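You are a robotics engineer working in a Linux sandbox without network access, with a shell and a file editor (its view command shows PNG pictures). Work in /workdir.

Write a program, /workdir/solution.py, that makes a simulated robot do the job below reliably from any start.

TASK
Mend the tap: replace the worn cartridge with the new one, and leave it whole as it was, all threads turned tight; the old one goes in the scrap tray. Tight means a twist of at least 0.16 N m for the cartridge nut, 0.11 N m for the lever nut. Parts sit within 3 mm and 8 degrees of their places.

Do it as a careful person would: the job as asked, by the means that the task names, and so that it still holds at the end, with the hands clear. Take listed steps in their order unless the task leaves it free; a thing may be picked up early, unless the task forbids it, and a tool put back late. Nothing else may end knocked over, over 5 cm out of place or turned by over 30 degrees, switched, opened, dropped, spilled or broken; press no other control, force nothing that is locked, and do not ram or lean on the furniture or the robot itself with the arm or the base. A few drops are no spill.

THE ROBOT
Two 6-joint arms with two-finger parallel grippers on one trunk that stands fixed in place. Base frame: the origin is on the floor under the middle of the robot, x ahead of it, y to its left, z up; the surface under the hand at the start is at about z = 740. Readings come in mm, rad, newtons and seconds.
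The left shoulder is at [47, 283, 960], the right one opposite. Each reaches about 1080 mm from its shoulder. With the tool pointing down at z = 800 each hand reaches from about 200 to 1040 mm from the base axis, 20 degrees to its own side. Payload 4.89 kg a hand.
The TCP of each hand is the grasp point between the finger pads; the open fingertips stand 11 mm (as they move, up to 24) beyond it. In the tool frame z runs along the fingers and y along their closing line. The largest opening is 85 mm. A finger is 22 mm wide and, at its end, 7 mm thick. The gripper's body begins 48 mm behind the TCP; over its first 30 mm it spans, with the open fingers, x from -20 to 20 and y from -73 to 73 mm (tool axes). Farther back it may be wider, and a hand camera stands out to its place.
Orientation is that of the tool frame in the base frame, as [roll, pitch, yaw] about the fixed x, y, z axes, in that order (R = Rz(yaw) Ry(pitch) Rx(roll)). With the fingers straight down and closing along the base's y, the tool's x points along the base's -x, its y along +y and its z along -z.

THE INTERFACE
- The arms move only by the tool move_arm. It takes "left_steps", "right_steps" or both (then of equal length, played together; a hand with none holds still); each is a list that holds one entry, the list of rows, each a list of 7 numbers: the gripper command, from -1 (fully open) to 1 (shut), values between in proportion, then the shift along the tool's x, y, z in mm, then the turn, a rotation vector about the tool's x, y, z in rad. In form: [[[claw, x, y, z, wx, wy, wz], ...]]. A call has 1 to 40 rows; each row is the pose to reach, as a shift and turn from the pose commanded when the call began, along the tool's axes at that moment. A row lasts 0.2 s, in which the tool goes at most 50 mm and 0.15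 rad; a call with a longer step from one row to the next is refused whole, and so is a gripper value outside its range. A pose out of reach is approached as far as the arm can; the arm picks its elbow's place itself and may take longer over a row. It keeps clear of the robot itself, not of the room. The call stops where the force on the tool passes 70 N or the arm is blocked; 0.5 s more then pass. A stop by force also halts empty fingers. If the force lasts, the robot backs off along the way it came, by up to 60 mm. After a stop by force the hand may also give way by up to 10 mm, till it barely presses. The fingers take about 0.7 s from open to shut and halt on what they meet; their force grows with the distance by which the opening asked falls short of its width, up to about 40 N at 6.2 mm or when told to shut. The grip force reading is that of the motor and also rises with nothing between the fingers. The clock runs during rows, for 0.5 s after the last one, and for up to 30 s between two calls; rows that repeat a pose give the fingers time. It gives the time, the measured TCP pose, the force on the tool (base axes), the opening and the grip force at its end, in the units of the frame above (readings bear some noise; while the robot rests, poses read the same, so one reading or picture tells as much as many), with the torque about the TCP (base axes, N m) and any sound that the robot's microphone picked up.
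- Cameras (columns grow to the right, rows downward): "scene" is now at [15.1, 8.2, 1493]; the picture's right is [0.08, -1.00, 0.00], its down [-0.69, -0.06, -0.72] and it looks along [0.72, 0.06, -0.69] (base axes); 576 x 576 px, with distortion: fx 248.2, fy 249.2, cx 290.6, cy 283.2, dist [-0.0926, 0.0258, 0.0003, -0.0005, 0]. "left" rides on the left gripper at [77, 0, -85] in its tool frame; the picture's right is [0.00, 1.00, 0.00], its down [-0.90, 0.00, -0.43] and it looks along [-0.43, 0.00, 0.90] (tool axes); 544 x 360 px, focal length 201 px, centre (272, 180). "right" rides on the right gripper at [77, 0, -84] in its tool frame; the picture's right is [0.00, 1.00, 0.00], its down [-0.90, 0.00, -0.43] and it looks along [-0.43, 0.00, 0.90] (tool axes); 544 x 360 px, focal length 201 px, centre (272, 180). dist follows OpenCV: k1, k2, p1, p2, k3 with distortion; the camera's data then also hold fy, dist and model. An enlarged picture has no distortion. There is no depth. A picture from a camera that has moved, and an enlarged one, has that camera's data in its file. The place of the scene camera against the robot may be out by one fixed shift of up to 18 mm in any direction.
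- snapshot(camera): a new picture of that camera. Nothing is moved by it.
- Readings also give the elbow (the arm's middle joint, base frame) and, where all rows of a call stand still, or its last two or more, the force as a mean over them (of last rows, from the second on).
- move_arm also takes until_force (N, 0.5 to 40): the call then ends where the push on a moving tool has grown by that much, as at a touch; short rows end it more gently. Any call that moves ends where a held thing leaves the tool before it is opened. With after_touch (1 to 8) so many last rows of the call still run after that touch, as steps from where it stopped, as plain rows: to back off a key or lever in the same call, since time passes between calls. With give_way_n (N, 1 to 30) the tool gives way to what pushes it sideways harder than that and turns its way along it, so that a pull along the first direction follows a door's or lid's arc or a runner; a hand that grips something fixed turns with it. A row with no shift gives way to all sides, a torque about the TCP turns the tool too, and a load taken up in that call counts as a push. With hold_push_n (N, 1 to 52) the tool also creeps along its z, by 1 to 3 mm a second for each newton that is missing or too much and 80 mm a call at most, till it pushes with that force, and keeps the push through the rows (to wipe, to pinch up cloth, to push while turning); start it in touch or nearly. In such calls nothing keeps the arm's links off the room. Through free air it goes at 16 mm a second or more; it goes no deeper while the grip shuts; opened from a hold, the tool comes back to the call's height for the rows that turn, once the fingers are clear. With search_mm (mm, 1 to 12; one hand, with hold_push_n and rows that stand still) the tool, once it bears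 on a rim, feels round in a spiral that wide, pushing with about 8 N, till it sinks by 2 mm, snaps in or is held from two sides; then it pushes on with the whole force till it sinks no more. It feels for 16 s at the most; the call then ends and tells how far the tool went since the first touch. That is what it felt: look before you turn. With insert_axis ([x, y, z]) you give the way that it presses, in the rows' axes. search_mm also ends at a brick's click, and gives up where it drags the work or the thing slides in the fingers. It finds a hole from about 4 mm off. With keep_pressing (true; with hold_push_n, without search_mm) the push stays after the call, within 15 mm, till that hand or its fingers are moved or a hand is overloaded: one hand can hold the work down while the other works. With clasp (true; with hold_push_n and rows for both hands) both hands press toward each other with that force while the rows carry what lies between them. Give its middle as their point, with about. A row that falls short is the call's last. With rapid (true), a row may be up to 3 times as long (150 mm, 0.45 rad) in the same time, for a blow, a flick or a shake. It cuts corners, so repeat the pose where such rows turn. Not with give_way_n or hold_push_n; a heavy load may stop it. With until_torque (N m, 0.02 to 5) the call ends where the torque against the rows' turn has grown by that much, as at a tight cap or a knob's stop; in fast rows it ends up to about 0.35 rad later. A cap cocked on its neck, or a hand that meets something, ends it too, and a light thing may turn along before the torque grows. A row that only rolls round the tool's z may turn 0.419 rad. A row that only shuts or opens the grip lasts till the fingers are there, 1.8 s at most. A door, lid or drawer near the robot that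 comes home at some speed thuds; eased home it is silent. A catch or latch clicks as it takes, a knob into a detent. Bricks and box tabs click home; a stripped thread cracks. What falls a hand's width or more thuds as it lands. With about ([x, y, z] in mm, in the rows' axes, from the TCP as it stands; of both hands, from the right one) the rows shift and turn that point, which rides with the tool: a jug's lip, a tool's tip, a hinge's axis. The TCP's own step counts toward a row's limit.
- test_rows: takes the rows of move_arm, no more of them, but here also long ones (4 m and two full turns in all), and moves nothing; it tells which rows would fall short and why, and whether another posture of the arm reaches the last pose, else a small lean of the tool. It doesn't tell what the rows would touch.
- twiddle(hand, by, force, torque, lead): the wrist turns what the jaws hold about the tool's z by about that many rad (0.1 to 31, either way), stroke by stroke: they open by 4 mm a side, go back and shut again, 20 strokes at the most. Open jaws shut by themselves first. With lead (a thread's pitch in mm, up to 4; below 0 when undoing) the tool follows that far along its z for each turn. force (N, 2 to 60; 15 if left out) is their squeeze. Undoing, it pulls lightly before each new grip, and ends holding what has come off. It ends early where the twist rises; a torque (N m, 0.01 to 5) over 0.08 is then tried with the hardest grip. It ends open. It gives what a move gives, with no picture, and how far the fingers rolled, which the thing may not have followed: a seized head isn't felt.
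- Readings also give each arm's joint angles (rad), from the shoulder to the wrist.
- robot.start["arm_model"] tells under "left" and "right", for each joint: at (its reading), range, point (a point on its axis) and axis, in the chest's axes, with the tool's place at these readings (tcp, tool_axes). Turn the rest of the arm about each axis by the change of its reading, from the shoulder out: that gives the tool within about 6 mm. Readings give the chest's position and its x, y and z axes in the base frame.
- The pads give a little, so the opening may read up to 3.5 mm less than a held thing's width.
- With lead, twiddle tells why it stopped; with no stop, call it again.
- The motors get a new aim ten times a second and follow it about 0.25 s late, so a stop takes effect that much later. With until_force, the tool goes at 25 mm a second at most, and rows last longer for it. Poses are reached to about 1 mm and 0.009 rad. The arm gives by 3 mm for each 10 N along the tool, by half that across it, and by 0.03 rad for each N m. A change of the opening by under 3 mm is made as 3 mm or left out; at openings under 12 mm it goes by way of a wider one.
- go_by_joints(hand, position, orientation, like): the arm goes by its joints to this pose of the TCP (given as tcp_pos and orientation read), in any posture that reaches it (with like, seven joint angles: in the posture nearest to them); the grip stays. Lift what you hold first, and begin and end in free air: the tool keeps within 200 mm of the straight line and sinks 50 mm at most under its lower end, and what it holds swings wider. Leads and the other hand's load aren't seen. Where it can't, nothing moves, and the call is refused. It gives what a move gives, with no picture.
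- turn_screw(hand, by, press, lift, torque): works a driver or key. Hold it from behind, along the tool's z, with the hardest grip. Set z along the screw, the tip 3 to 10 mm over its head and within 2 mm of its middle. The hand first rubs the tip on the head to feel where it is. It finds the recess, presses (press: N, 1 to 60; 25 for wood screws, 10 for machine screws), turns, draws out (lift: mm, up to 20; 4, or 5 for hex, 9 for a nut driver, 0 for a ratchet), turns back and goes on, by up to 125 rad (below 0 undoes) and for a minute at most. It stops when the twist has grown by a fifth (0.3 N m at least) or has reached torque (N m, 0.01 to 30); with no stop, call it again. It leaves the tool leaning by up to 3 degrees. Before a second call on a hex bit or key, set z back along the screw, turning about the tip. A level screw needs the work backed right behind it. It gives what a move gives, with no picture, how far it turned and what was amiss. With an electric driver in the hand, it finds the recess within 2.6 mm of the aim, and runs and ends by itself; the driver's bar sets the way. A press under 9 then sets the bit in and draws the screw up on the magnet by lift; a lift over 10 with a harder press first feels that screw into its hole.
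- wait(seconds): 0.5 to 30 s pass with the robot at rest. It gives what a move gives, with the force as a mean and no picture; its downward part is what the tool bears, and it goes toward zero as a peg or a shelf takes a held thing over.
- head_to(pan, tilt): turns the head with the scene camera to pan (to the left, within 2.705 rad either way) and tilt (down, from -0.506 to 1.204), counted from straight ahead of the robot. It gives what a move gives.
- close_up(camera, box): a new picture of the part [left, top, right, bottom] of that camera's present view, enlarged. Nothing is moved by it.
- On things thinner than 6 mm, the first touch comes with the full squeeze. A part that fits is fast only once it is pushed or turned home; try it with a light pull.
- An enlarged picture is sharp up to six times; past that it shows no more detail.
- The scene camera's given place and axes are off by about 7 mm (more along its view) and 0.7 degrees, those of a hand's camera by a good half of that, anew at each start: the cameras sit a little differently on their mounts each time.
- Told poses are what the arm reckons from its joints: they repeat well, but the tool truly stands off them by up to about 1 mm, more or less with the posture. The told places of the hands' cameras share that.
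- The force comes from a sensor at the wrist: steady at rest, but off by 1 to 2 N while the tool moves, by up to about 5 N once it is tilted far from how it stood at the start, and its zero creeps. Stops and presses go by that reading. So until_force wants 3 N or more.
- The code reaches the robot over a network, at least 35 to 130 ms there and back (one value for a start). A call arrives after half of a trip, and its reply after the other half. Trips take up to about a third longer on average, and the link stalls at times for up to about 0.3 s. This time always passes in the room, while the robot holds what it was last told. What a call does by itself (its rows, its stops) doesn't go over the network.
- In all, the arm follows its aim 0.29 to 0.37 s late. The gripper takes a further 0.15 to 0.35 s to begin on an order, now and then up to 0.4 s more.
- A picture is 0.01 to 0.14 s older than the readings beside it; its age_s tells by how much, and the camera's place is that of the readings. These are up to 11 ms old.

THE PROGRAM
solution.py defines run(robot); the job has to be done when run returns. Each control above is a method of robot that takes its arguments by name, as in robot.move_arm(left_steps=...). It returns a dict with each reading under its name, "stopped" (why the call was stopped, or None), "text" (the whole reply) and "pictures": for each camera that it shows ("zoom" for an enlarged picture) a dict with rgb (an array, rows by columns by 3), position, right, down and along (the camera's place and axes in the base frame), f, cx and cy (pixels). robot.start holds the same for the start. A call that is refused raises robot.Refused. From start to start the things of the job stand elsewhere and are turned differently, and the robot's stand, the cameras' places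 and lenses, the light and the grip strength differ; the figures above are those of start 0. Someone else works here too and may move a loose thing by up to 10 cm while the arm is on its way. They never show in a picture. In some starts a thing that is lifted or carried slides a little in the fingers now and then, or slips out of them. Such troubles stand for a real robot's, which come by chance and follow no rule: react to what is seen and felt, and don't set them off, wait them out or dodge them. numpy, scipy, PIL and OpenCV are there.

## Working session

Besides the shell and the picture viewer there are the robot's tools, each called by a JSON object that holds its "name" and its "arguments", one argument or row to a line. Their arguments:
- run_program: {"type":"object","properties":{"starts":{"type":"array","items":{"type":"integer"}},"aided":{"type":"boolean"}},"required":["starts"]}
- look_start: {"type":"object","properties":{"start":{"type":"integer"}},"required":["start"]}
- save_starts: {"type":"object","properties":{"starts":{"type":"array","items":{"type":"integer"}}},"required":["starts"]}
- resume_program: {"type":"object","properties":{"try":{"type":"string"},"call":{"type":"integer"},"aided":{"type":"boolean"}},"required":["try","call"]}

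Start 0 reads:
t: 0.0
left_tcp_pos: [505.0, 243.1, 1093.7]
left_orientation: [-3.142, 0.0, 3.141]
left_force: [0.1, -0.1, 0.2]
left_torque: [0.01, 0.02, 0.0]
left_grip_width: 85.3
left_grip_force: 0.1
left_joint angles: [0.094, -0.07, 0.0, 1.763, 1.695, 1.571, 0.094]
left_elbow: [30.0, 416.0, 1384.0]
right_tcp_pos: [463.0, -103.0, 1167.1]
right_orientation: [-3.141, 0.0, -3.142]
right_force: [0.3, 0.0, -0.3]
right_torque: [0.01, 0.03, 0.01]
right_grip_width: 85.3
right_grip_force: 0.0
right_joint angles: [0.403, 0.009, 0.0, 1.501, 1.51, 1.571, 0.401]
right_elbow: [61.0, -411.9, 1385.1]
chest position: [-0.0, -0.1, 960.0]
chest axes: [[1.0, 0.0, 0.0], [0.0, 1.0, 0.0], [0.0, 0.0, 1.0]]
head pan, tilt: [0.082, 0.761]
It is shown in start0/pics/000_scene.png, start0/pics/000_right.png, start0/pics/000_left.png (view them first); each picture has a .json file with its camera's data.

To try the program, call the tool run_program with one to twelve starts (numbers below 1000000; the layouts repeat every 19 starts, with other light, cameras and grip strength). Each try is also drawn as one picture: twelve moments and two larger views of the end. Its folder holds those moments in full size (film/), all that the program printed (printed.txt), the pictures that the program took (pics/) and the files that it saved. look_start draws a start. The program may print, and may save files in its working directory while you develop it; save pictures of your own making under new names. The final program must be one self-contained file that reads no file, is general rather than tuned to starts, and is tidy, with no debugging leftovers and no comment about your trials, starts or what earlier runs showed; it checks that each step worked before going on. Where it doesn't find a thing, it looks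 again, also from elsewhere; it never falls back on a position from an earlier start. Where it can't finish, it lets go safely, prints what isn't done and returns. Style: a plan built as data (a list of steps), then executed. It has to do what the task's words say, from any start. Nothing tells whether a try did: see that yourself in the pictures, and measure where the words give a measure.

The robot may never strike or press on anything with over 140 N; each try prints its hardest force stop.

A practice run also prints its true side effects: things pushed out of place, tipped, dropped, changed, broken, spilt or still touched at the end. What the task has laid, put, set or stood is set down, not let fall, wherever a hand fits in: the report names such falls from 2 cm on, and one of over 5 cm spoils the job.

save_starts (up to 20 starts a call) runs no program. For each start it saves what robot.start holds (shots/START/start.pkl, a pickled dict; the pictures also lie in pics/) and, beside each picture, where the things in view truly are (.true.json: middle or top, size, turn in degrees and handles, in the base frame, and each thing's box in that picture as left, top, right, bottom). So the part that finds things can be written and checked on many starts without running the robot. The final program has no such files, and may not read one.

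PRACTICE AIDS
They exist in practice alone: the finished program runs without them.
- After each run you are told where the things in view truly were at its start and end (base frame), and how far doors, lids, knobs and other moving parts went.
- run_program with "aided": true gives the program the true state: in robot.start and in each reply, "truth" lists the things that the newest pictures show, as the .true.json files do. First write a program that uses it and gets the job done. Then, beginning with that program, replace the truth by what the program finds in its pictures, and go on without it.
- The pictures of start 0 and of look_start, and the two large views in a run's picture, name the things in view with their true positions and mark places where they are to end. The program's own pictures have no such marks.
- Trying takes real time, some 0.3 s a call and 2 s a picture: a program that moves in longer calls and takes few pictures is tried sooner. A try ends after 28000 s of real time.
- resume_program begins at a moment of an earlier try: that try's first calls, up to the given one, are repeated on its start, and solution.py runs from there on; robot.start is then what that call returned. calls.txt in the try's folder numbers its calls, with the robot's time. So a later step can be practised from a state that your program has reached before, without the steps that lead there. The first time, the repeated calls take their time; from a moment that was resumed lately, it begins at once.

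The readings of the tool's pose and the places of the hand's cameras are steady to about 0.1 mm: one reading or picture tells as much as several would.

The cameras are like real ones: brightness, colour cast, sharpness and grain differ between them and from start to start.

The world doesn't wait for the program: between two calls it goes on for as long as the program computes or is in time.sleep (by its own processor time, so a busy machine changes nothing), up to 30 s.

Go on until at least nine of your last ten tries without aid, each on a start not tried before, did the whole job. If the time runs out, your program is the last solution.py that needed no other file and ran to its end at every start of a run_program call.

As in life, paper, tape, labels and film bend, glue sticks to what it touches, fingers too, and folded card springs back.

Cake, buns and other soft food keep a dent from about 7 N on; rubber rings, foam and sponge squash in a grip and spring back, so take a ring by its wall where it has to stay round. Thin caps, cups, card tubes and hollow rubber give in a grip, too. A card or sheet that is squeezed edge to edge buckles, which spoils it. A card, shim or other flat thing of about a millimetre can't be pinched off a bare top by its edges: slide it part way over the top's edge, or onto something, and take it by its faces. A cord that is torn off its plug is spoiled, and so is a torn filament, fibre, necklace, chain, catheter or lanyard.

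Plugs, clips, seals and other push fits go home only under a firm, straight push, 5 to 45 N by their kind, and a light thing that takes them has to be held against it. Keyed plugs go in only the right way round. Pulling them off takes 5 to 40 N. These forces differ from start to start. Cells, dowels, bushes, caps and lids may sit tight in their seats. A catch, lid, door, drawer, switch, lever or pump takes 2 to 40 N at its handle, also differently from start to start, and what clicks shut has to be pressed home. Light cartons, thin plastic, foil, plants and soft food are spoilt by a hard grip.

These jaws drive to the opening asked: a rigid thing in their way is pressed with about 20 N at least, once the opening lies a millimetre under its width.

```bash
cd /workdir; ls -laR . | head -50; cat start0/pics/*.json; nproc; free -g; python3 -c "import cv2, scipy, numpy; print(cv2.__version__, scipy.__version__, numpy.__version__)"; python3 --version; pip list 2>/dev/null
```

```text
.:
total 16
drwxr-xr-x  4 agent agent 4096 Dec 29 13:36 .
drwxr-xr-x 22 root  root  4096 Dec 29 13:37 ..
drwxr-xr-x  2 agent agent 4096 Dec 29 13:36 pics
drwxr-xr-x  3 agent agent 4096 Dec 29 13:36 start0

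./pics:
total 8
drwxr-xr-x 2 agent agent 4096 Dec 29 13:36 .
drwxr-xr-x 4 agent agent 4096 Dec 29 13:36 ..

./start0:
total 12
drwxr-xr-x 3 agent agent 4096 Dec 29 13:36 .
drwxr-xr-x 4 agent agent 4096 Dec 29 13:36 ..
drwxr-xr-x 2 agent agent 4096 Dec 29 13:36 pics

./start0/pics:
total 964
drwxr-xr-x 2 agent agent   4096 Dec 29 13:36 .
drwxr-xr-x 3 agent agent   4096 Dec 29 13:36 ..
-rw-r--r-- 1 agent agent    190 Jan  1  1970 000_left.json
-rw-r--r-- 1 agent agent 243127 Jan  1  1970 000_left.png
-rw-r--r-- 1 agent agent    195 Jan  1  1970 000_right.json
-rw-r--r-- 1 agent agent 269031 Jan  1  1970 000_right.png
-rw-r--r-- 1 agent agent    271 Jan  1  1970 000_scene.json
-rw-r--r-- 1 agent agent 449052 Jan  1  1970 000_scene.png
{"position": [427.5, 242.9, 1178.0], "right": [-0.0002, 1.0, -0.0013], "down": [0.9028, 0.0008, 0.43], "along": [0.43, -0.001, -0.9028], "f": 201.3, "cx": 272.0, "cy": 180.0, "age_s": 0.023}{"position": [386.6, -103.4, 1251.4], "right": [-0.0007, 1.0, -0.001], "down": [0.9027, 0.0012, 0.4304], "along": [0.4304, -0.0006, -0.9027], "f": 201.3, "cx": 272.0, "cy": 180.0, "age_s": 0.019}{"position": [15.1, 8.2, 1493.0], "right": [0.0812, -0.9967, 0.0], "down": [-0.6873, -0.056, -0.7242], "along": [0.7218, 0.0588, -0.6896], "f": 248.2, "cx": 290.6, "cy": 283.2, "fy": 249.2, "dist": [-0.0926, 0.0258, 0.0003, -0.0005, 0], "model": "radial", "age_s": 0.035}2
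               total        used        free      shared  buff/cache   available
Mem:               3           0           3           0           0           3
Swap:              0           0           0
4.12.0 1.16.1 2.3.5
Python 3.13.15
```

View /workdir/start0/pics/000_scene.png

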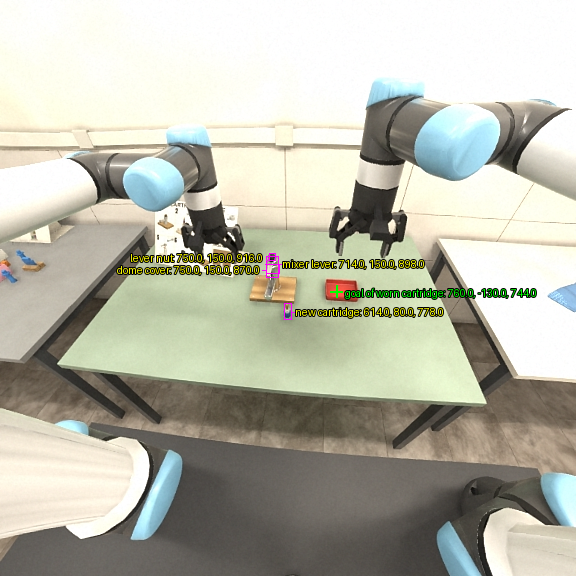

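View /workdir/start0/pics/000_right.png

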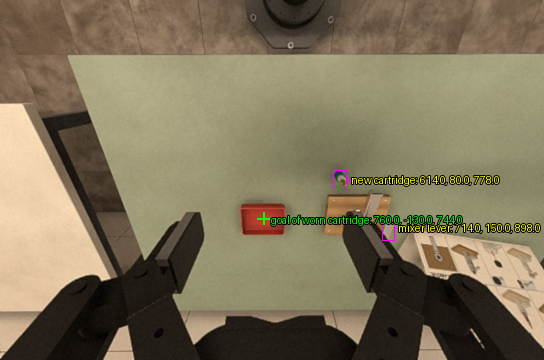

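View /workdir/start0/pics/000_left.png

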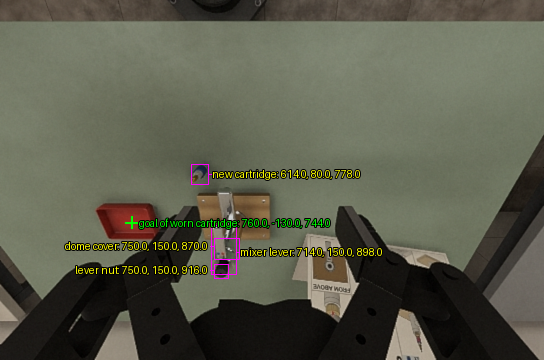

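{"name": "save_starts", "arguments": {
  "starts": [0,1,2,3,4,5,6,7,8,9,10,11,12,13,14,15,16,17,18]
}}

```text
shots/0: start.pkl, pics/000_scene.true.json, pics/000_right.true.json, pics/000_left.true.json
shots/1: start.pkl, pics/000_scene.true.json, pics/000_right.true.json, pics/000_left.true.json
shots/2: start.pkl, pics/000_scene.true.json, pics/000_right.true.json, pics/000_left.true.json
shots/3: start.pkl, pics/000_scene.true.json, pics/000_right.true.json, pics/000_left.true.json
shots/4: start.pkl, pics/000_scene.true.json, pics/000_right.true.json, pics/000_left.true.json
shots/5: start.pkl, pics/000_scene.true.json, pics/000_right.true.json, pics/000_left.true.json
shots/6: start.pkl, pics/000_scene.true.json, pics/000_right.true.json, pics/000_left.true.json
shots/7: start.pkl, pics/000_scene.true.json, pics/000_right.true.json, pics/000_left.true.json
shots/8: start.pkl, pics/000_scene.true.json, pics/000_right.true.json, pics/000_left.true.json
shots/9: start.pkl, pics/000_scene.true.json, pics/000_right.true.json, pics/000_left.true.json
shots/10: start.pkl, pics/000_scene.true.json, pics/000_right.true.json, pics/000_left.true.json
shots/11: start.pkl, pics/000_scene.true.json, pics/000_right.true.json, pics/000_left.true.json
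shots/12: start.pkl, pics/000_scene.true.json, pics/000_right.true.json, pics/000_left.true.json
shots/13: start.pkl, pics/000_scene.true.json, pics/000_right.true.json, pics/000_left.true.json
shots/14: start.pkl, pics/000_scene.true.json, pics/000_right.true.json, pics/000_left.true.json
shots/15: start.pkl, pics/000_scene.true.json, pics/000_right.true.json, pics/000_left.true.json
shots/16: start.pkl, pics/000_scene.true.json, pics/000_right.true.json, pics/000_left.true.json
shots/17: start.pkl, pics/000_scene.true.json, pics/000_right.true.json, pics/000_left.true.json
shots/18: start.pkl, pics/000_scene.true.json, pics/000_right.true.json, pics/000_left.true.json
```

{"name": "look_start", "arguments": {
  "start": 1
}}

```text
t: 0.0
left_tcp_pos: [445.0, 341.1, 1150.8]
left_orientation: [-3.141, 0.0, 3.141]
left_force: [0.0, -0.1, -0.1]
left_torque: [0.02, 0.0, 0.0]
left_grip_width: 85.3
left_grip_force: 0.0
left_joint angles: [-0.147, -0.291, 0.0, 1.796, 1.504, 1.571, -0.145]
left_elbow: [-59.9, 394.8, 1367.0]
right_tcp_pos: [473.8, -24.4, 1179.3]
right_orientation: [3.142, -0.002, -3.142]
right_force: [0.2, 0.0, 0.0]
right_torque: [0.0, 0.02, 0.0]
right_grip_width: 85.3
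right_grip_force: 0.0
right_joint angles: [0.527, 0.159, 0.0, 1.304, 1.461, 1.571, 0.527]
right_elbow: [115.0, -380.0, 1380.0]
chest position: [-0.1, 0.0, 960.0]
chest axes: [[1.0, -0.0002, 0.0], [0.0002, 1.0, 0.0], [0.0, 0.0, 1.0]]
head pan, tilt: [0.209, 0.55]
pictures: runs/002_start1/pics/000_scene.png, runs/002_start1/pics/000_right.png, runs/002_start1/pics/000_left.png
```

```bash
cd /workdir; cat shots/0/pics/000_scene.true.json; echo; cat shots/0/pics/000_left.true.json; echo; python3 -c "
import pickle
s=pickle.load(open('shots/0/start.pkl','rb'))
for k,v in s.items():
    if k=='pictures':
        for c,p in v.items(): print(c,{a:(b if a!='rgb' else b.shape) for a,b in p.items()})
    else: print(k,v)
"
```

```text
{"time_s": 0.0, "things": [{"name": "new cartridge", "centre": [614.0, 80.0, 778.0], "size": [25.0, 25.0, 76.0], "yaw": 179.0, "tilt": 0, "foot_top_z": [740.0, 816.0], "box": [284, 303, 291, 319]}, {"name": "mixer lever", "centre": [714.0, 150.0, 898.0], "size": [47.0, 118.0, 22.0], "yaw": -90.0, "tilt": 0, "foot_top_z": [887.0, 909.0], "box": [266, 256, 278, 277]}, {"name": "dome cover", "centre": [750.0, 150.0, 870.0], "size": [49.0, 49.0, 28.0], "yaw": -90.0, "tilt": 0, "foot_top_z": [856.0, 884.0], "box": [266, 264, 279, 273]}, {"name": "lever nut", "centre": [750.0, 150.0, 916.0], "size": [24.0, 24.0, 15.0], "yaw": -90.0, "tilt": 0, "foot_top_z": [909.0, 924.0], "box": [269, 253, 275, 260]}, {"name": "scrap", "top": [760.0, -130.0, 744.0], "size": [124.0, 94.0], "yaw": -90.0}]}
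{"time_s": 0.0, "things": [{"name": "new cartridge", "centre": [614.0, 80.0, 778.0], "size": [25.0, 25.0, 76.0], "yaw": 179.0, "tilt": 0, "foot_top_z": [740.0, 816.0], "box": [191, 164, 208, 184]}, {"name": "mixer lever", "centre": [714.0, 150.0, 898.0], "size": [47.0, 118.0, 22.0], "yaw": -90.0, "tilt": 0, "foot_top_z": [887.0, 909.0], "box": [211, 225, 236, 274]}, {"name": "dome cover", "centre": [750.0, 150.0, 870.0], "size": [49.0, 49.0, 28.0], "yaw": -90.0, "tilt": 0, "foot_top_z": [856.0, 884.0], "box": [214, 238, 239, 259]}, {"name": "lever nut", "centre": [750.0, 150.0, 916.0], "size": [24.0, 24.0, 15.0], "yaw": -90.0, "tilt": 0, "foot_top_z": [909.0, 924.0], "box": [214, 264, 228, 278]}, {"name": "scrap", "top": [760.0, -130.0, 744.0], "size": [124.0, 94.0], "yaw": -90.0}]}
stopped None
text t: 0.0
left_tcp_pos: [505.0, 243.1, 1093.7]
left_orientation: [-3.142, 0.0, 3.141]
left_force: [0.1, -0.1, 0.2]
left_torque: [0.01, 0.02, 0.0]
left_grip_width: 85.3
left_grip_force: 0.1
left_joint angles: [0.094, -0.07, 0.0, 1.763, 1.695, 1.571, 0.094]
left_elbow: [30.0, 416.0, 1384.0]
right_tcp_pos: [463.0, -103.0, 1167.1]
right_orientation: [-3.141, 0.0, -3.142]
right_force: [0.3, 0.0, -0.3]
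right_torque: [0.01, 0.03, 0.01]
right_grip_width: 85.3
right_grip_force: 0.0
right_joint angles: [0.403, 0.009, 0.0, 1.501, 1.51, 1.571, 0.401]
right_elbow: [61.0, -411.9, 1385.1]
chest position: [-0.0, -0.1, 960.0]
chest axes: [[1.0, 0.0, 0.0], [0.0, 1.0, 0.0], [0.0, 0.0, 1.0]]
head pan, tilt: [0.082, 0.761]
t 0.0
left_tcp_pos [505.0, 243.1, 1093.7]
left_orientation [-3.142, 0.0, 3.141]
left_force [0.1, -0.1, 0.2]
left_torque [0.01, 0.02, 0.0]
left_grip_width 85.3
left_grip_force 0.1
left_joint angles [0.094, -0.07, 0.0, 1.763, 1.695, 1.571, 0.094]
left_elbow [30.0, 416.0, 1384.0]
right_tcp_pos [463.0, -103.0, 1167.1]
right_orientation [-3.141, 0.0, -3.142]
right_force [0.3, 0.0, -0.3]
right_torque [0.01, 0.03, 0.01]
right_grip_width 85.3
right_grip_force 0.0
right_joint angles [0.403, 0.009, 0.0, 1.501, 1.51, 1.571, 0.401]
right_elbow [61.0, -411.9, 1385.1]
chest position [-0.0, -0.1, 960.0]
chest axes [[1.0, 0.0, 0.0], [0.0, 1.0, 0.0], [0.0, 0.0, 1.0]]
head pan, tilt [0.082, 0.761]
scene {'position': array([  15.1,    8.2, 1493. ]), 'right': array([ 0.0812, -0.9967,  0.    ]), 'down': array([-0.6873, -0.056 , -0.7242]), 'along': array([ 0.7218,  0.0588, -0.6896]), 'f': 248.2, 'cx': 290.6, 'cy': 283.2, 'fy': 249.2, 'dist': array([-0.0926,  0.0258,  0.0003, -0.0005,  0.    ]), 'model': 'radial', 'age_s': 0.035, 'rgb': (576, 576, 3)}
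right {'position': array([ 386.6, -103.4, 1251.4]), 'right': array([-7.e-04,  1.e+00, -1.e-03]), 'down': array([0.9027, 0.0012, 0.4304]), 'along': array([ 4.304e-01, -6.000e-04, -9.027e-01]), 'f': 201.3, 'cx': 272.0, 'cy': 180.0, 'age_s': 0.019, 'rgb': (360, 544, 3)}
left {'position': array([ 427.5,  242.9, 1178. ]), 'right': array([-2.0e-04,  1.0e+00, -1.3e-03]), 'down': array([9.028e-01, 8.000e-04, 4.300e-01]), 'along': array([ 0.43  , -0.001 , -0.9028]), 'f': 201.3, 'cx': 272.0, 'cy': 180.0, 'age_s': 0.023, 'rgb': (360, 544, 3)}
arm_model {'left': {'at': [0.09407, -0.06929, 0.00017, 1.76348, 1.69419, 1.5708, 0.09425], 'range': [[-2.96706, 2.96706], [-1.65806, 1.95477], [0.0, 0.0], [0.03491, 2.86234], [-1.15192, 4.76475], [-2.96706, 2.96706], [-3.05433, 3.05433]], 'point': [[60.0, 420.0, 0.0], [47.0, 282.6, 0.0], [47.0, 282.6, 0.0], [30.1, 415.8, 424.0], [417.4, 379.2, 375.7], [405.4, 252.8, 375.7], [505.0, 243.4, 275.7]], 'axis': [[0.0, 0.0, -1.0], [0.094, 0.9956, 0.0], [0.0, 0.0, 0.0], [0.094, 0.9956, 0.0], [-0.094, -0.9956, 0.0], [0.9956, -0.094, 0.0], [0.0, 0.0, 1.0]], 'slides': [False, False, False, False, False, False, False], 'tcp': [505.0, 243.4, 133.7], 'tool_axes': [[-1.0, 0.0, 0.0], [0.0, 1.0, 0.0], [0.0, 0.0, -1.0]]}, 'right': {'at': [0.40247, 0.00855, 0.0, 1.50081, 1.50988, 1.5708, 0.40212], 'range': [[-2.96706, 2.96706], [-1.65806, 1.95477], [0.0, 0.0], [0.03491, 2.86234], [-1.15192, 4.76475], [-2.96706, 2.96706], [-3.05433, 3.05433]], 'point': [[60.0, -420.0, 0.0], [5.9, -293.0, 0.0], [5.9, -293.0, 0.0], [60.6, -412.1, 425.0], [420.6, -258.9, 449.1], [370.9, -142.0, 449.1], [462.9, -102.8, 349.1]], 'axis': [[0.0, 0.0, 1.0], [-0.3917, 0.9201, 0.0], [0.0, 0.0, 0.0], [-0.3917, 0.9201, 0.0], [0.3917, -0.9201, 0.0], [-0.9201, -0.3917, -0.0006], [0.0005, 0.0003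, -1.0]], 'slides': [False, False, False, False, False, False, False], 'tcp': [463.0, -102.8, 207.1], 'tool_axes': [[-1.0, -0.0003, -0.0005], [-0.0003, 1.0, 0.0003], [0.0005, 0.0003, -1.0]]}}
```

View /workdir/runs/002_start1/pics/000_scene.png

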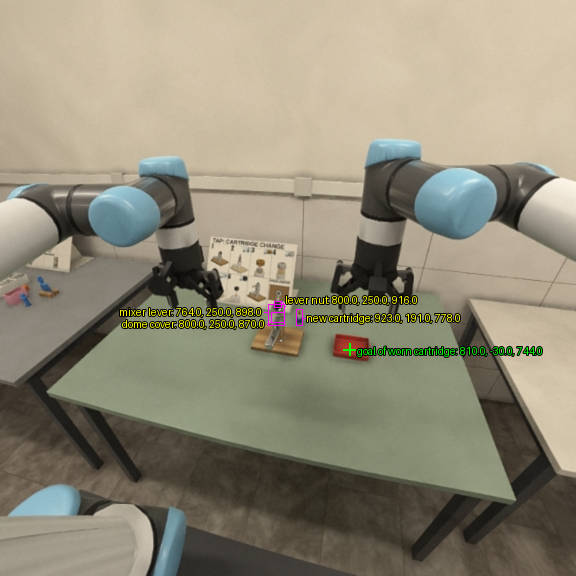

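```bash
cd /workdir; python3 -c "
import pickle,json
for i in range(19):
    s=pickle.load(open(f'shots/{i}/start.pkl','rb'))
    T={}
    for c in ['scene','left','right']:
        for t in json.load(open(f'shots/{i}/pics/000_{c}.true.json'))['things']:
            T.setdefault(t['name'],t)
    print(i, s['left_tcp_pos'], s['right_tcp_pos'], s['head pan, tilt'], s['chest position'], s['pictures']['scene']['f'],s['pictures']['left']['f'])
    for n,t in T.items(): print('    ',n,t.get('centre',t.get('top')),t['size'],t['yaw'])
"
python3 -c "
from PIL import Image
W=Image.new('RGB',(5*400,4*400))
for i in range(19):
    im=Image.open(f'/workdir/shots/{i}/pics/000_scene.png').crop((140,150,440,450)).resize((400,400),Image.LANCZOS)
    W.paste(im,((i%5)*400,(i//5)*400))
W.save('/workdir/pics/all_scene.png')
"
```

```text
0 [505.0, 243.1, 1093.7] [463.0, -103.0, 1167.1] [0.082, 0.761] [-0.0, -0.1, 960.0] 248.2 201.3
     new cartridge [614.0, 80.0, 778.0] [25.0, 25.0, 76.0] 179.0
     mixer lever [714.0, 150.0, 898.0] [47.0, 118.0, 22.0] -90.0
     dome cover [750.0, 150.0, 870.0] [49.0, 49.0, 28.0] -90.0
     lever nut [750.0, 150.0, 916.0] [24.0, 24.0, 15.0] -90.0
     scrap [760.0, -130.0, 744.0] [124.0, 94.0] -90.0
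1 [445.0, 341.1, 1150.8] [473.8, -24.4, 1179.3] [0.209, 0.55] [-0.1, 0.0, 960.0] 279.8 201.3
     new cartridge [923.0, 191.0, 778.0] [25.0, 25.0, 76.0] 88.0
     mixer lever [764.0, 250.0, 898.0] [47.0, 118.0, 22.0] -90.0
     dome cover [800.0, 250.0, 870.0] [49.0, 49.0, 28.0] -90.0
     lever nut [800.0, 250.0, 916.0] [24.0, 24.0, 15.0] -90.0
     scrap [810.0, -30.0, 744.0] [124.0, 94.0] -90.0Traceback (most recent call last):
  File "<string>", line 9, in <module>
    print(i, s['left_tcp_pos'], s['right_tcp_pos'], s['head pan, tilt'], s['chest position'], s['pictures']['scene']['f'],s['pictures']['left']['f'])
                                                    ~^^^^^^^^^^^^^^^^^^
KeyError: 'head pan, tilt'
```

View /workdir/pics/all_scene.png

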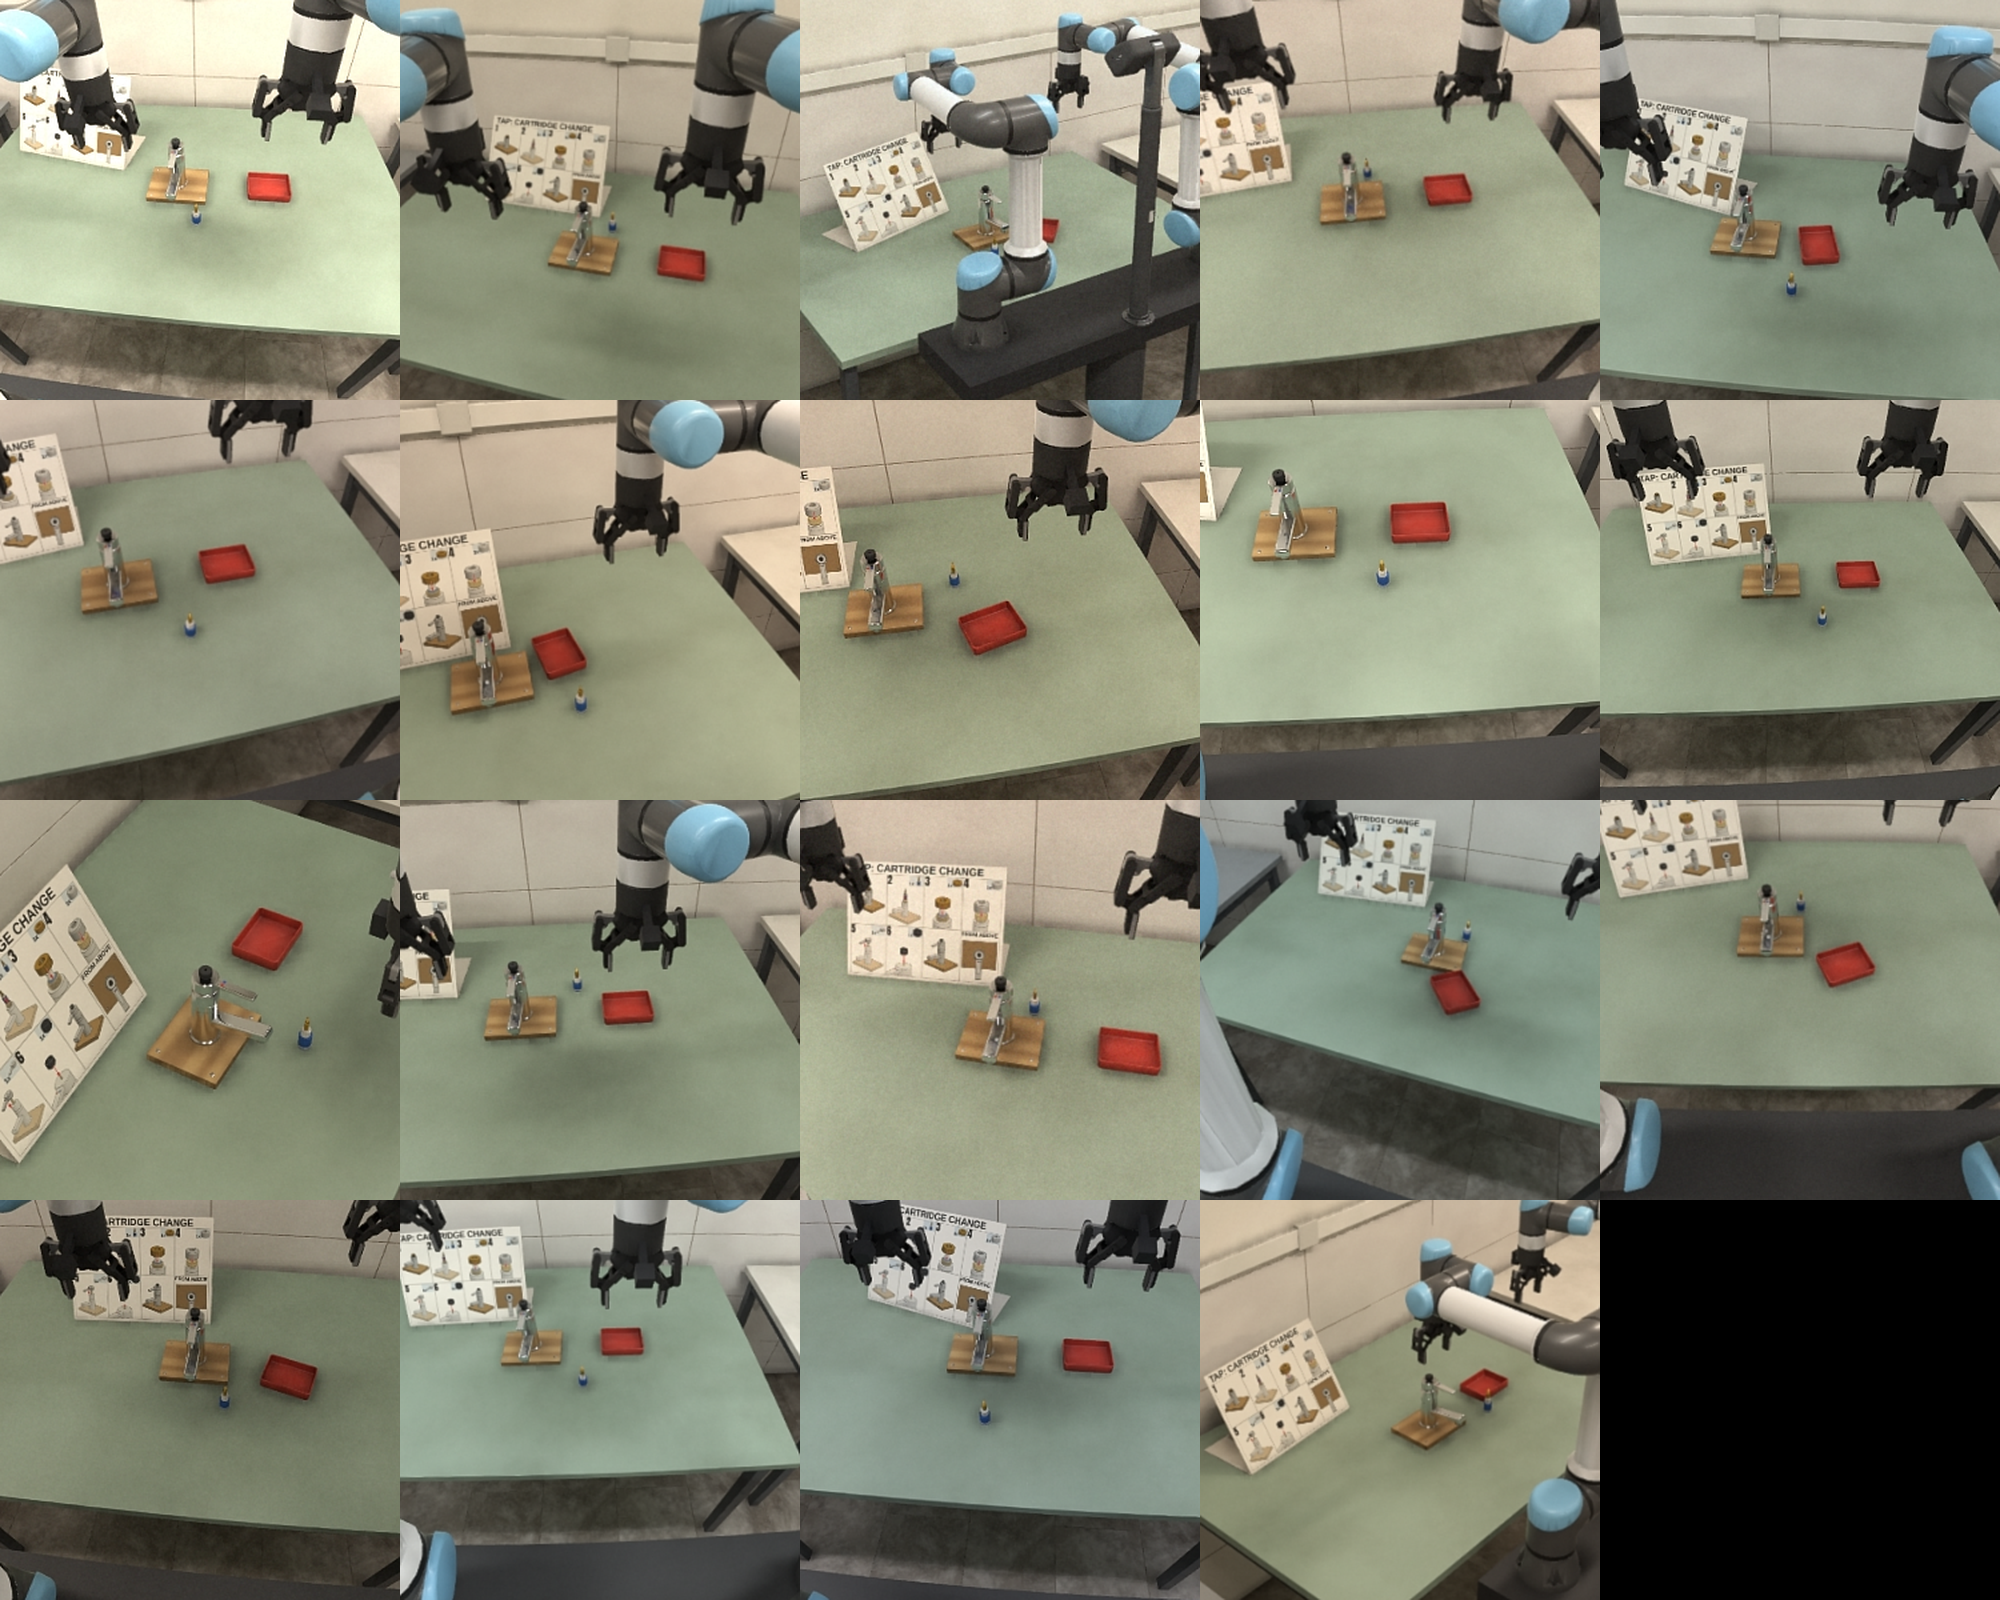

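```bash
cd /workdir; python3 -c "
import pickle,json
for i in range(19):
    s=pickle.load(open(f'shots/{i}/start.pkl','rb'))
    T={}
    for c in ['scene','left','right']:
        for t in json.load(open(f'shots/{i}/pics/000_{c}.true.json'))['things']:
            T.setdefault(t['name'],t)
    p=s['pictures']
    print(i, s['left_tcp_pos'], s['right_tcp_pos'], s.get('head pan, tilt'), s['chest position'], p['scene']['f'],p['scene']['position'],p['scene']['rgb'].shape,p['left']['f'],p['left']['rgb'].shape, p['left'].get('dist'), s['arm_model']['left']['point'][0], s['left_orientation'], (p['left']['position']-s['left_tcp_pos']).round(1))
    print('    ',[(n[:5],t.get('centre',t.get('top')),t['yaw']) for n,t in T.items() if n not in('dome cover','mixer lever')], T.get('mixer lever',{}).get('yaw'))
"
```

```text
0 [505.0, 243.1, 1093.7] [463.0, -103.0, 1167.1] [0.082, 0.761] [-0.0, -0.1, 960.0] 248.2 [  15.1    8.2 1493. ] (576, 576, 3) 201.3 (360, 544, 3) None [60.0, 420.0, 0.0] [-3.142, 0.0, 3.141] [-77.5  -0.2  84.3]
     [('new c', [614.0, 80.0, 778.0], 179.0), ('lever', [750.0, 150.0, 916.0], -90.0), ('scrap', [760.0, -130.0, 744.0], -90.0)] -90.0
1 [445.0, 341.1, 1150.8] [473.8, -24.4, 1179.3] [0.209, 0.55] [-0.1, 0.0, 960.0] 279.8 [  23.7   23.3 1515.7] (576, 576, 3) 201.3 (360, 544, 3) None [60.0, 420.0, 0.0] [-3.141, 0.0, 3.141] [-76.2   0.4  84.7]
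     [('new c', [923.0, 191.0, 778.0], 88.0), ('lever', [800.0, 250.0, 916.0], -90.0), ('scrap', [810.0, -30.0, 744.0], -90.0)] -90.0
2 [549.7, 250.1, 1140.8] [528.1, -188.0, 1191.7] None [-0.0, -0.0, 959.9] 700.0 [-1764.3  1479.1  2177.7] (576, 576, 3) 201.3 (360, 544, 3) None [60.0, 420.0, 0.0] [-3.142, 0.002, -3.14] [-77.7   0.2  84.4]
     [('new c', [516.0, 96.0, 778.0], 103.0), ('lever', [650.0, 50.0, 916.0], -90.0), ('scrap', [569.0, -122.0, 744.0], 136.0)] -90.0
3 [532.6, 174.1, 1185.9] [577.2, -214.4, 1101.0] [-0.138, 0.759] [0.1, 0.2, 960.1] 258.8 [  14.6  -14.  1493.2] (576, 576, 3) 201.3 (360, 544, 3) None [60.0, 420.0, 0.0] [-3.141, 0.0, -3.141] [-75.6   0.1  84.7]
     [('new c', [808.0, 1.0, 778.0], -121.0), ('lever', [700.0, 50.0, 916.0], -90.0), ('scrap', [710.0, -230.0, 744.0], -90.0), ('scrap', [710.0, -230.0, 754.0], -90.0)] -90.0
4 [482.7, 284.3, 1194.3] [534.9, -166.8, 1104.0] [0.066, 0.572] [0.0, -0.2, 959.9] 290.7 [  25.     7.3 1513.1] (576, 576, 3) 201.3 (360, 544, 3) None [60.0, 420.0, 0.0] [-3.14, 0.0, 3.14] [-77.4   0.6  84.6]
     [('new c', [668.0, 55.0, 778.0], 171.0), ('lever', [850.0, 200.0, 916.0], -90.0), ('scrap', [834.0, -3.0, 744.0], -170.0)] -90.0
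5 [559.2, 223.3, 1142.5] [517.8, -211.6, 1178.1] [-0.204, 0.812] [0.0, 0.1, 960.2] 296.2 [  10.1  -19.9 1488. ] (576, 576, 3) 201.3 (360, 544, 3) None [60.0, 420.0, 0.0] [3.141, -0.001, 3.141] [-75.8   0.2  84.6]
     [('new c', [523.0, -99.0, 778.0], -71.0), ('lever', [700.0, 50.0, 916.0], -90.0), ('scrap', [710.0, -230.0, 744.0], -90.0)] -90.0
6 [603.6, 295.8, 1159.3] [597.3, -249.5, 1109.0] [-0.26, 0.634] [0.1, 0.0, 960.0] 314.8 [  18.8  -27.8 1506.3] (576, 576, 3) 201.3 (360, 544, 3) None [60.0, 420.0, 0.0] [3.141, 0.0, 3.141] [-76.5   0.6  84.5]
     [('new c', [577.0, -135.0, 778.0], -43.0), ('lever', [700.0, 50.0, 916.0], -90.0), ('scrap', [744.0, -117.0, 744.0], -170.0), ('scrap', [744.0, -117.0, 754.0], -170.0), ('tap l', [895.0, 207.0, 873.0], -89.0)] -90.0
7 [599.4, 298.1, 1102.5] [530.9, -179.0, 1103.5] [-0.159, 0.749] [-0.1, 0.0, 960.0] 319.5 [  14.8  -16.1 1494.2] (576, 576, 3) 201.3 (360, 544, 3) None [60.0, 420.0, 0.0] [-3.14, 0.0, 3.141] [-77.6   0.1  84.6]
     [('new c', [817.0, -22.0, 778.0], 78.0), ('lever', [750.0, 150.0, 916.0], -90.0), ('scrap', [651.0, -95.0, 744.0], -73.0), ('scrap', [651.0, -95.0, 754.0], -73.0)] -90.0
8 [553.3, 350.9, 1201.0] [468.8, -71.2, 1194.3] [-0.054, 0.949] [0.0, 0.0, 960.1] 315.3 [   1.8   -4.8 1475.1] (576, 576, 3) 201.3 (360, 544, 3) None [60.0, 420.0, 0.0] [-3.142, 0.0, 3.14] [-75.9   0.9  84.7]
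     [('new c', [507.0, 7.0, 778.0], 53.0), ('lever', [650.0, 200.0, 916.0], -90.0), ('scrap', [660.0, -80.0, 744.0], -90.0)] -90.0
9 [521.6, 205.4, 1195.9] [522.8, -202.3, 1190.2] [-0.052, 0.792] [0.1, 0.1, 960.3] 242.3 [  13.3   -5.2 1490. ] (576, 576, 3) 201.3 (360, 544, 3) None [60.0, 420.0, 0.0] [3.141, 0.0, 3.141] [-77.5   0.6  84.5]
     [('new c', [578.0, -97.0, 778.0], -39.0), ('lever', [750.0, 50.0, 916.0], -90.0), ('scrap', [760.0, -230.0, 744.0], -90.0)] -90.0
10 [504.0, 245.5, 1151.5] [547.3, -119.6, 1149.4] None [-0.0, 0.0, 959.8] 700.0 [ 335.2 1093.6 2061.4] (576, 576, 3) 201.3 (360, 544, 3) None [60.0, 420.0, 0.0] [-3.141, 0.0, 3.141] [-75.7  -0.3  84.4]
     [('new c', [687.0, 73.0, 778.0], 106.0), ('lever', [850.0, 150.0, 916.0], -90.0), ('scrap', [860.0, -130.0, 744.0], -90.0)] -90.0
11 [504.2, 244.1, 1134.4] [550.9, -101.6, 1096.0] [-0.073, 0.684] [-0.3, -0.0, 960.0] 300.5 [  19.5   -7.7 1500.9] (576, 576, 3) 201.3 (360, 544, 3) None [60.0, 420.0, 0.0] [-3.14, 0.0, -3.14] [-76.5  -0.7  84.3]
     [('new c', [912.0, 0.0, 778.0], -59.0), ('lever', [800.0, 150.0, 916.0], -90.0), ('scrap', [810.0, -130.0, 744.0], -90.0), ('scrap', [810.0, -130.0, 754.0], -90.0)] -90.0
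12 [591.0, 433.5, 1103.9] [463.0, -100.2, 1191.7] [0.188, 0.698] [-0.0, 0.2, 959.9] 325.0 [  17.2   19.6 1499.4] (576, 576, 3) 201.3 (360, 544, 3) None [60.0, 420.0, 0.0] [3.142, 0.0, 3.14] [-76.2   1.1  84.6]
     [('new c', [756.0, 91.0, 778.0], 7.0), ('lever', [650.0, 150.0, 916.0], -90.0), ('scrap', [660.0, -130.0, 744.0], -90.0), ('tap l', [911.0, 404.0, 873.0], -87.0)] -90.0
13 [615.6, 400.1, 1144.1] [546.9, -123.8, 1153.5] [0.307, 0.782] [0.1, -0.1, 960.1] 269.9 [   9.5   30.2 1491. ] (576, 576, 3) 201.3 (360, 544, 3) None [60.0, 420.0, 0.0] [3.14, 0.002, -3.14] [-76.6   0.4  84.1]
     [('new c', [957.0, 122.0, 778.0], -23.0), ('lever', [850.0, 200.0, 916.0], -90.0), ('scrap', [700.0, 109.0, 744.0], 35.0)] -90.0
14 [550.1, 329.8, 1182.5] [532.0, -176.3, 1170.6] [0.012, 0.953] [0.0, -0.1, 960.0] 255.0 [1.7000e+00 1.0000e+00 1.4748e+03] (576, 576, 3) 201.3 (360, 544, 3) None [60.0, 420.0, 0.0] [3.141, 0.0, -3.141] [-76.1  -0.2  84.4]
     [('new c', [763.0, 18.0, 778.0], -93.0), ('lever', [650.0, 100.0, 916.0], -90.0), ('scrap', [547.0, -100.0, 744.0], 111.0), ('scrap', [547.0, -100.0, 754.0], 111.0)] -90.0
15 [504.8, 243.5, 1107.4] [519.1, -211.3, 1189.4] [0.091, 0.85] [-0.2, 0.1, 959.8] 277.6 [   9.1    8.6 1484.2] (576, 576, 3) 201.3 (360, 544, 3) None [60.0, 420.0, 0.0] [-3.142, 0.0, -3.141] [-76.1   0.4  84.2]
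     [('new c', [563.0, 15.0, 778.0], -97.0), ('lever', [700.0, 100.0, 916.0], -90.0), ('scrap', [664.0, -148.0, 744.0], -108.0)] -90.0
16 [610.3, 353.4, 1168.0] [470.1, -63.5, 1123.6] [-0.042, 0.864] [0.0, -0.2, 960.0] 245.2 [   8.4   -4.  1482.8] (576, 576, 3) 201.3 (360, 544, 3) None [60.0, 420.0, 0.0] [3.142, 0.001, 3.141] [-75.7   0.1  84.4]
     [('new c', [601.0, 42.0, 778.0], -52.0), ('lever', [750.0, 200.0, 916.0], -90.0), ('scrap', [760.0, -80.0, 744.0], -90.0)] -90.0
17 [576.4, 235.5, 1094.3] [540.6, -149.0, 1133.1] [0.079, 0.836] [0.1, -0.0, 960.1] 285.2 [  10.1    7.6 1485.6] (576, 576, 3) 201.3 (360, 544, 3) None [60.0, 420.0, 0.0] [-3.141, 0.0, 3.14] [-76.4  -0.6  84.3]
     [('new c', [535.0, 75.0, 778.0], -135.0), ('lever', [750.0, 100.0, 916.0], -90.0), ('scrap', [760.0, -180.0, 744.0], -90.0), ('scrap', [760.0, -180.0, 754.0], -90.0)] -90.0
18 [536.3, 274.5, 1139.0] [542.7, -139.6, 1143.7] None [-0.0, 0.1, 959.9] 700.0 [-759.4 1818.9 2329.3] (576, 576, 3) 201.3 (360, 544, 3) None [60.0, 420.0, 0.0] [-3.14, -0.004, 3.14] [-75.5   0.2  84.6]
     [('new c', [626.0, -90.0, 778.0], 85.0), ('lever', [700.0, 100.0, 916.0], -90.0), ('scrap', [710.0, -180.0, 744.0], -90.0), ('scrap', [710.0, -180.0, 754.0], -90.0)] -90.0
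```

```bash
mkdir -p /workdir/dev; cd /workdir; cat > dev/base.py <<'EOF'
import numpy as np, cv2, pickle, json, os
from scipy.spatial.transform import Rotation as Rot

DOWN = np.diag([-1.0, 1.0, -1.0])
def Rz(a): return Rot.from_rotvec([0,0,a]).as_matrix()
def Ry(a): return Rot.from_rotvec([0,a,0]).as_matrix()
def Rx(a): return Rot.from_rotvec([a,0,0]).as_matrix()
def down(yaw=0.0): return Rz(yaw) @ DOWN

class Arm:
    def __init__(s, robot, side):
        s.r = robot; s.side = side; s.last = robot.start; s.claw = -1.0
        w = s.last[side+'_grip_width']
        if w < 84: s.claw = 1.0
    @property
    def p(s): return np.array(s.last[s.side+'_tcp_pos'], float)
    @property
    def R(s): return Rot.from_euler('xyz', s.last[s.side+'_orientation']).as_matrix()
    @property
    def w(s): return s.last[s.side+'_grip_width']
    @property
    def F(s): return np.array(s.last[s.side+'_force'], float)
    @property
    def T(s): return np.array(s.last[s.side+'_torque'], float)
    def show(s, tag=''):
        l = s.last
        print(tag, 't', l['t'], 'p', l[s.side+'_tcp_pos'], 'o', l[s.side+'_orientation'], 'F', l[s.side+'_force'], 'T', l[s.side+'_torque'], 'w', s.w, 'gf', l[s.side+'_grip_force'], 'stop', l['stopped'], flush=True)
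        extra=[x for x in l['text'].split('\n') if not x.startswith(('t:','left_','right_','chest','head pan'))]
        if extra: print('     ', extra)
    def rows(s, rows, **kw):
        s.last = s.r.move_arm(**{s.side+'_steps': [[[float(v) for v in r] for r in rows]]}, **kw)
        return s.last
    def go(s, p=None, R=None, w=None, step=40.0, hold=0, **kw):
        if w is not None: s.claw = float(np.clip(1-2*w/85.0,-1,1))
        p0, R0 = s.p, s.R
        p = p0 if p is None else np.array(p, float)
        R = R0 if R is None else R
        d = R0.T @ (p-p0); rv = Rot.from_matrix(R0.T @ R).as_rotvec()
        n = int(max(1, np.ceil(np.linalg.norm(d)/step), np.ceil(np.linalg.norm(rv)/0.14)))
        rows = [[s.claw, *(d*k/n), *(rv*k/n)] for k in range(1, n+1)]
        rows += [rows[-1]]*hold
        return s.rows(rows, **kw)

def savepic(name, pic):
    cv2.imwrite(name+'.png', pic['rgb'][:,:,::-1])
    json.dump({k:(v.tolist() if hasattr(v,'tolist') else v) for k,v in pic.items() if k!='rgb'}, open(name+'.json','w'))
def project(pic, P):
    d = np.asarray(P,float)-pic['position']
    z = d@pic['along']
    return np.stack([pic['cx']+pic['f']*(d@pic['right'])/z, pic['cy']+pic['f']*(d@pic['down'])/z],-1)
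def zoom_on(robot, cam, pic, P, half):
    u,v = project(pic,P)
    return robot.close_up(camera=cam, box=[int(u-half),int(v-half),int(u+half),int(v+half)])['pictures']['zoom']
EOF
cat > dev/e1.py <<'EOF'
def run(robot):
    print(os.getcwd(), os.listdir('.'))
    print([a for a in dir(robot) if not a.startswith('_')])
    L = Arm(robot,'left')
    sc = robot.start['pictures']['scene']
    z = zoom_on(robot,'scene',sc,[911,404,873],62); print({k:(v if k!='rgb' else v.shape) for k,v in z.items()})
    z = zoom_on(robot,'scene',sc,[650,150,830],45)
    z = zoom_on(robot,'scene',sc,[756,91,778],20)
    r = L.go([760,404,1020], Ry(-0.5)@down(0)); L.show('card')
    print(r['pictures'].keys(), r['text'])
    pic = r['pictures'].get('left') or robot.snapshot(camera='left')['pictures']['left']
EOF
cat dev/base.py dev/e1.py > solution.py
```

```text
(no output)
```

{"name": "run_program", "arguments": {
  "starts": [12]
}}

```text
start 12: the program ran to its end; ended at 2 s after 5 calls; force stops 0; side effects: none; picture: runs/003_start12/film.png
truly, at the start (base frame, mm): new cartridge middle [756.0, 91.0, 778.0], turned 7.0 degrees; mixer lever middle [614.0, 150.0, 898.0], turned -90.0 degrees; dome cover middle [650.0, 150.0, 870.0], turned -90.0 degrees; lever nut middle [650.0, 150.0, 916.0], turned -90.0 degrees; scrap top [660.0, -130.0, 744.0], turned -90.0 degrees; tap leaflet middle [911.0, 404.0, 873.0], turned -87.0 degrees
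truly, at the end (base frame, mm): new cartridge middle [756.0, 91.0, 778.0], turned 7.0 degrees; mixer lever middle [614.0, 150.0, 898.0], turned -90.0 degrees; dome cover middle [650.0, 150.0, 870.0], turned -90.0 degrees; lever nut middle [650.0, 150.0, 916.0], turned -90.0 degrees; scrap top [660.0, -130.0, 744.0], turned -90.0 degrees; tap leaflet middle [911.0, 404.0, 873.0], turned -87.0 degrees
/workdir/runs/003_start12 ['.link', 'solution.py', 'printed.txt', 'pics']
['Refused', 'start']
{'position': array([  17.2,   19.6, 1499.4]), 'right': array([ 0.1869, -0.9824,  0.    ]), 'down': array([-0.632 , -0.1203, -0.7656]), 'along': array([ 0.7521,  0.1431, -0.6433]), 'f': 1477.8, 'cx': 569.4, 'cy': 465.2, 'age_s': 0.03, 'rgb': (576, 576, 3)}
card t 2.1 p [759.4, 404.1, 1020.5] o [3.14, 0.497, -3.14] F [-1.4, -0.6, 2.3] T [0.05, -0.01, 0.05] w 85.2 gf 0.1 stop None
      ["left joints allow a turn about the tool's z of: [2.793, -3.142]"]
dict_keys([]) t: 2.1
left_tcp_pos: [759.4, 404.1, 1020.5]
left_orientation: [3.14, 0.497, -3.14]
left_force: [-1.4, -0.6, 2.3]
left_torque: [0.05, -0.01, 0.05]
left_grip_width: 85.2
left_grip_force: 0.1
left_joint angles: [-0.202, 0.314, 0.0, 1.73, 2.532, 1.477, -0.178]
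left_elbow: [190.0, 440.0, 1363.9]
right_tcp_pos: [462.8, -100.4, 1191.8]
right_orientation: [3.141, -0.002, 3.14]
right_force: [-0.1, -0.2, -0.1]
right_torque: [0.03, 0.01, -0.02]
right_grip_width: 85.2
right_grip_force: 0.1
right_joint angles: [0.407, 0.019, 0.0, 1.426, 1.445, 1.571, 0.408]
right_elbow: [65.0, -409.9, 1385.1]
left joints allow a turn about the tool's z of: [2.793, -3.142]
chest position: [-0.1, 0.1, 959.9]
chest axes: [[1.0, 0.0, 0.0001], [0.0, 1.0, 0.0001], [-0.0001, -0.0001, 1.0]]
head pan, tilt: [0.188, 0.698]
```

```bash
cd /workdir; ls -R runs/003_start12; cat runs/003_start12/calls.txt; python3 -c "
from PIL import Image
import glob
fs=sorted(glob.glob('runs/003_start12/pics/*.png'))
print(fs)
"
```

```text
runs/003_start12:
calls.txt
film
film.png
pics
printed.txt
solution.py

runs/003_start12/film:
00_0s.png
01_0s.png
02_0s.png
03_0s.png
04_0s.png
05_0s.png
06_2s.png
07_2s.png
08_2s.png
09_2s.png
10_2s.png
11_2s.png

runs/003_start12/pics:
000_left.json
000_left.png
000_right.json
000_right.png
000_scene.json
000_scene.png
001_zoom.json
001_zoom.png
002_zoom.json
002_zoom.png
003_zoom.json
003_zoom.png
005_left.json
005_left.png
1 0.1 s close_up
2 0.2 s close_up
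3 0.3 s close_up
4 2.1 s move_arm
5 2.2 s snapshot
['runs/003_start12/pics/000_left.png', 'runs/003_start12/pics/000_right.png', 'runs/003_start12/pics/000_scene.png', 'runs/003_start12/pics/001_zoom.png', 'runs/003_start12/pics/002_zoom.png', 'runs/003_start12/pics/003_zoom.png', 'runs/003_start12/pics/005_left.png']
```

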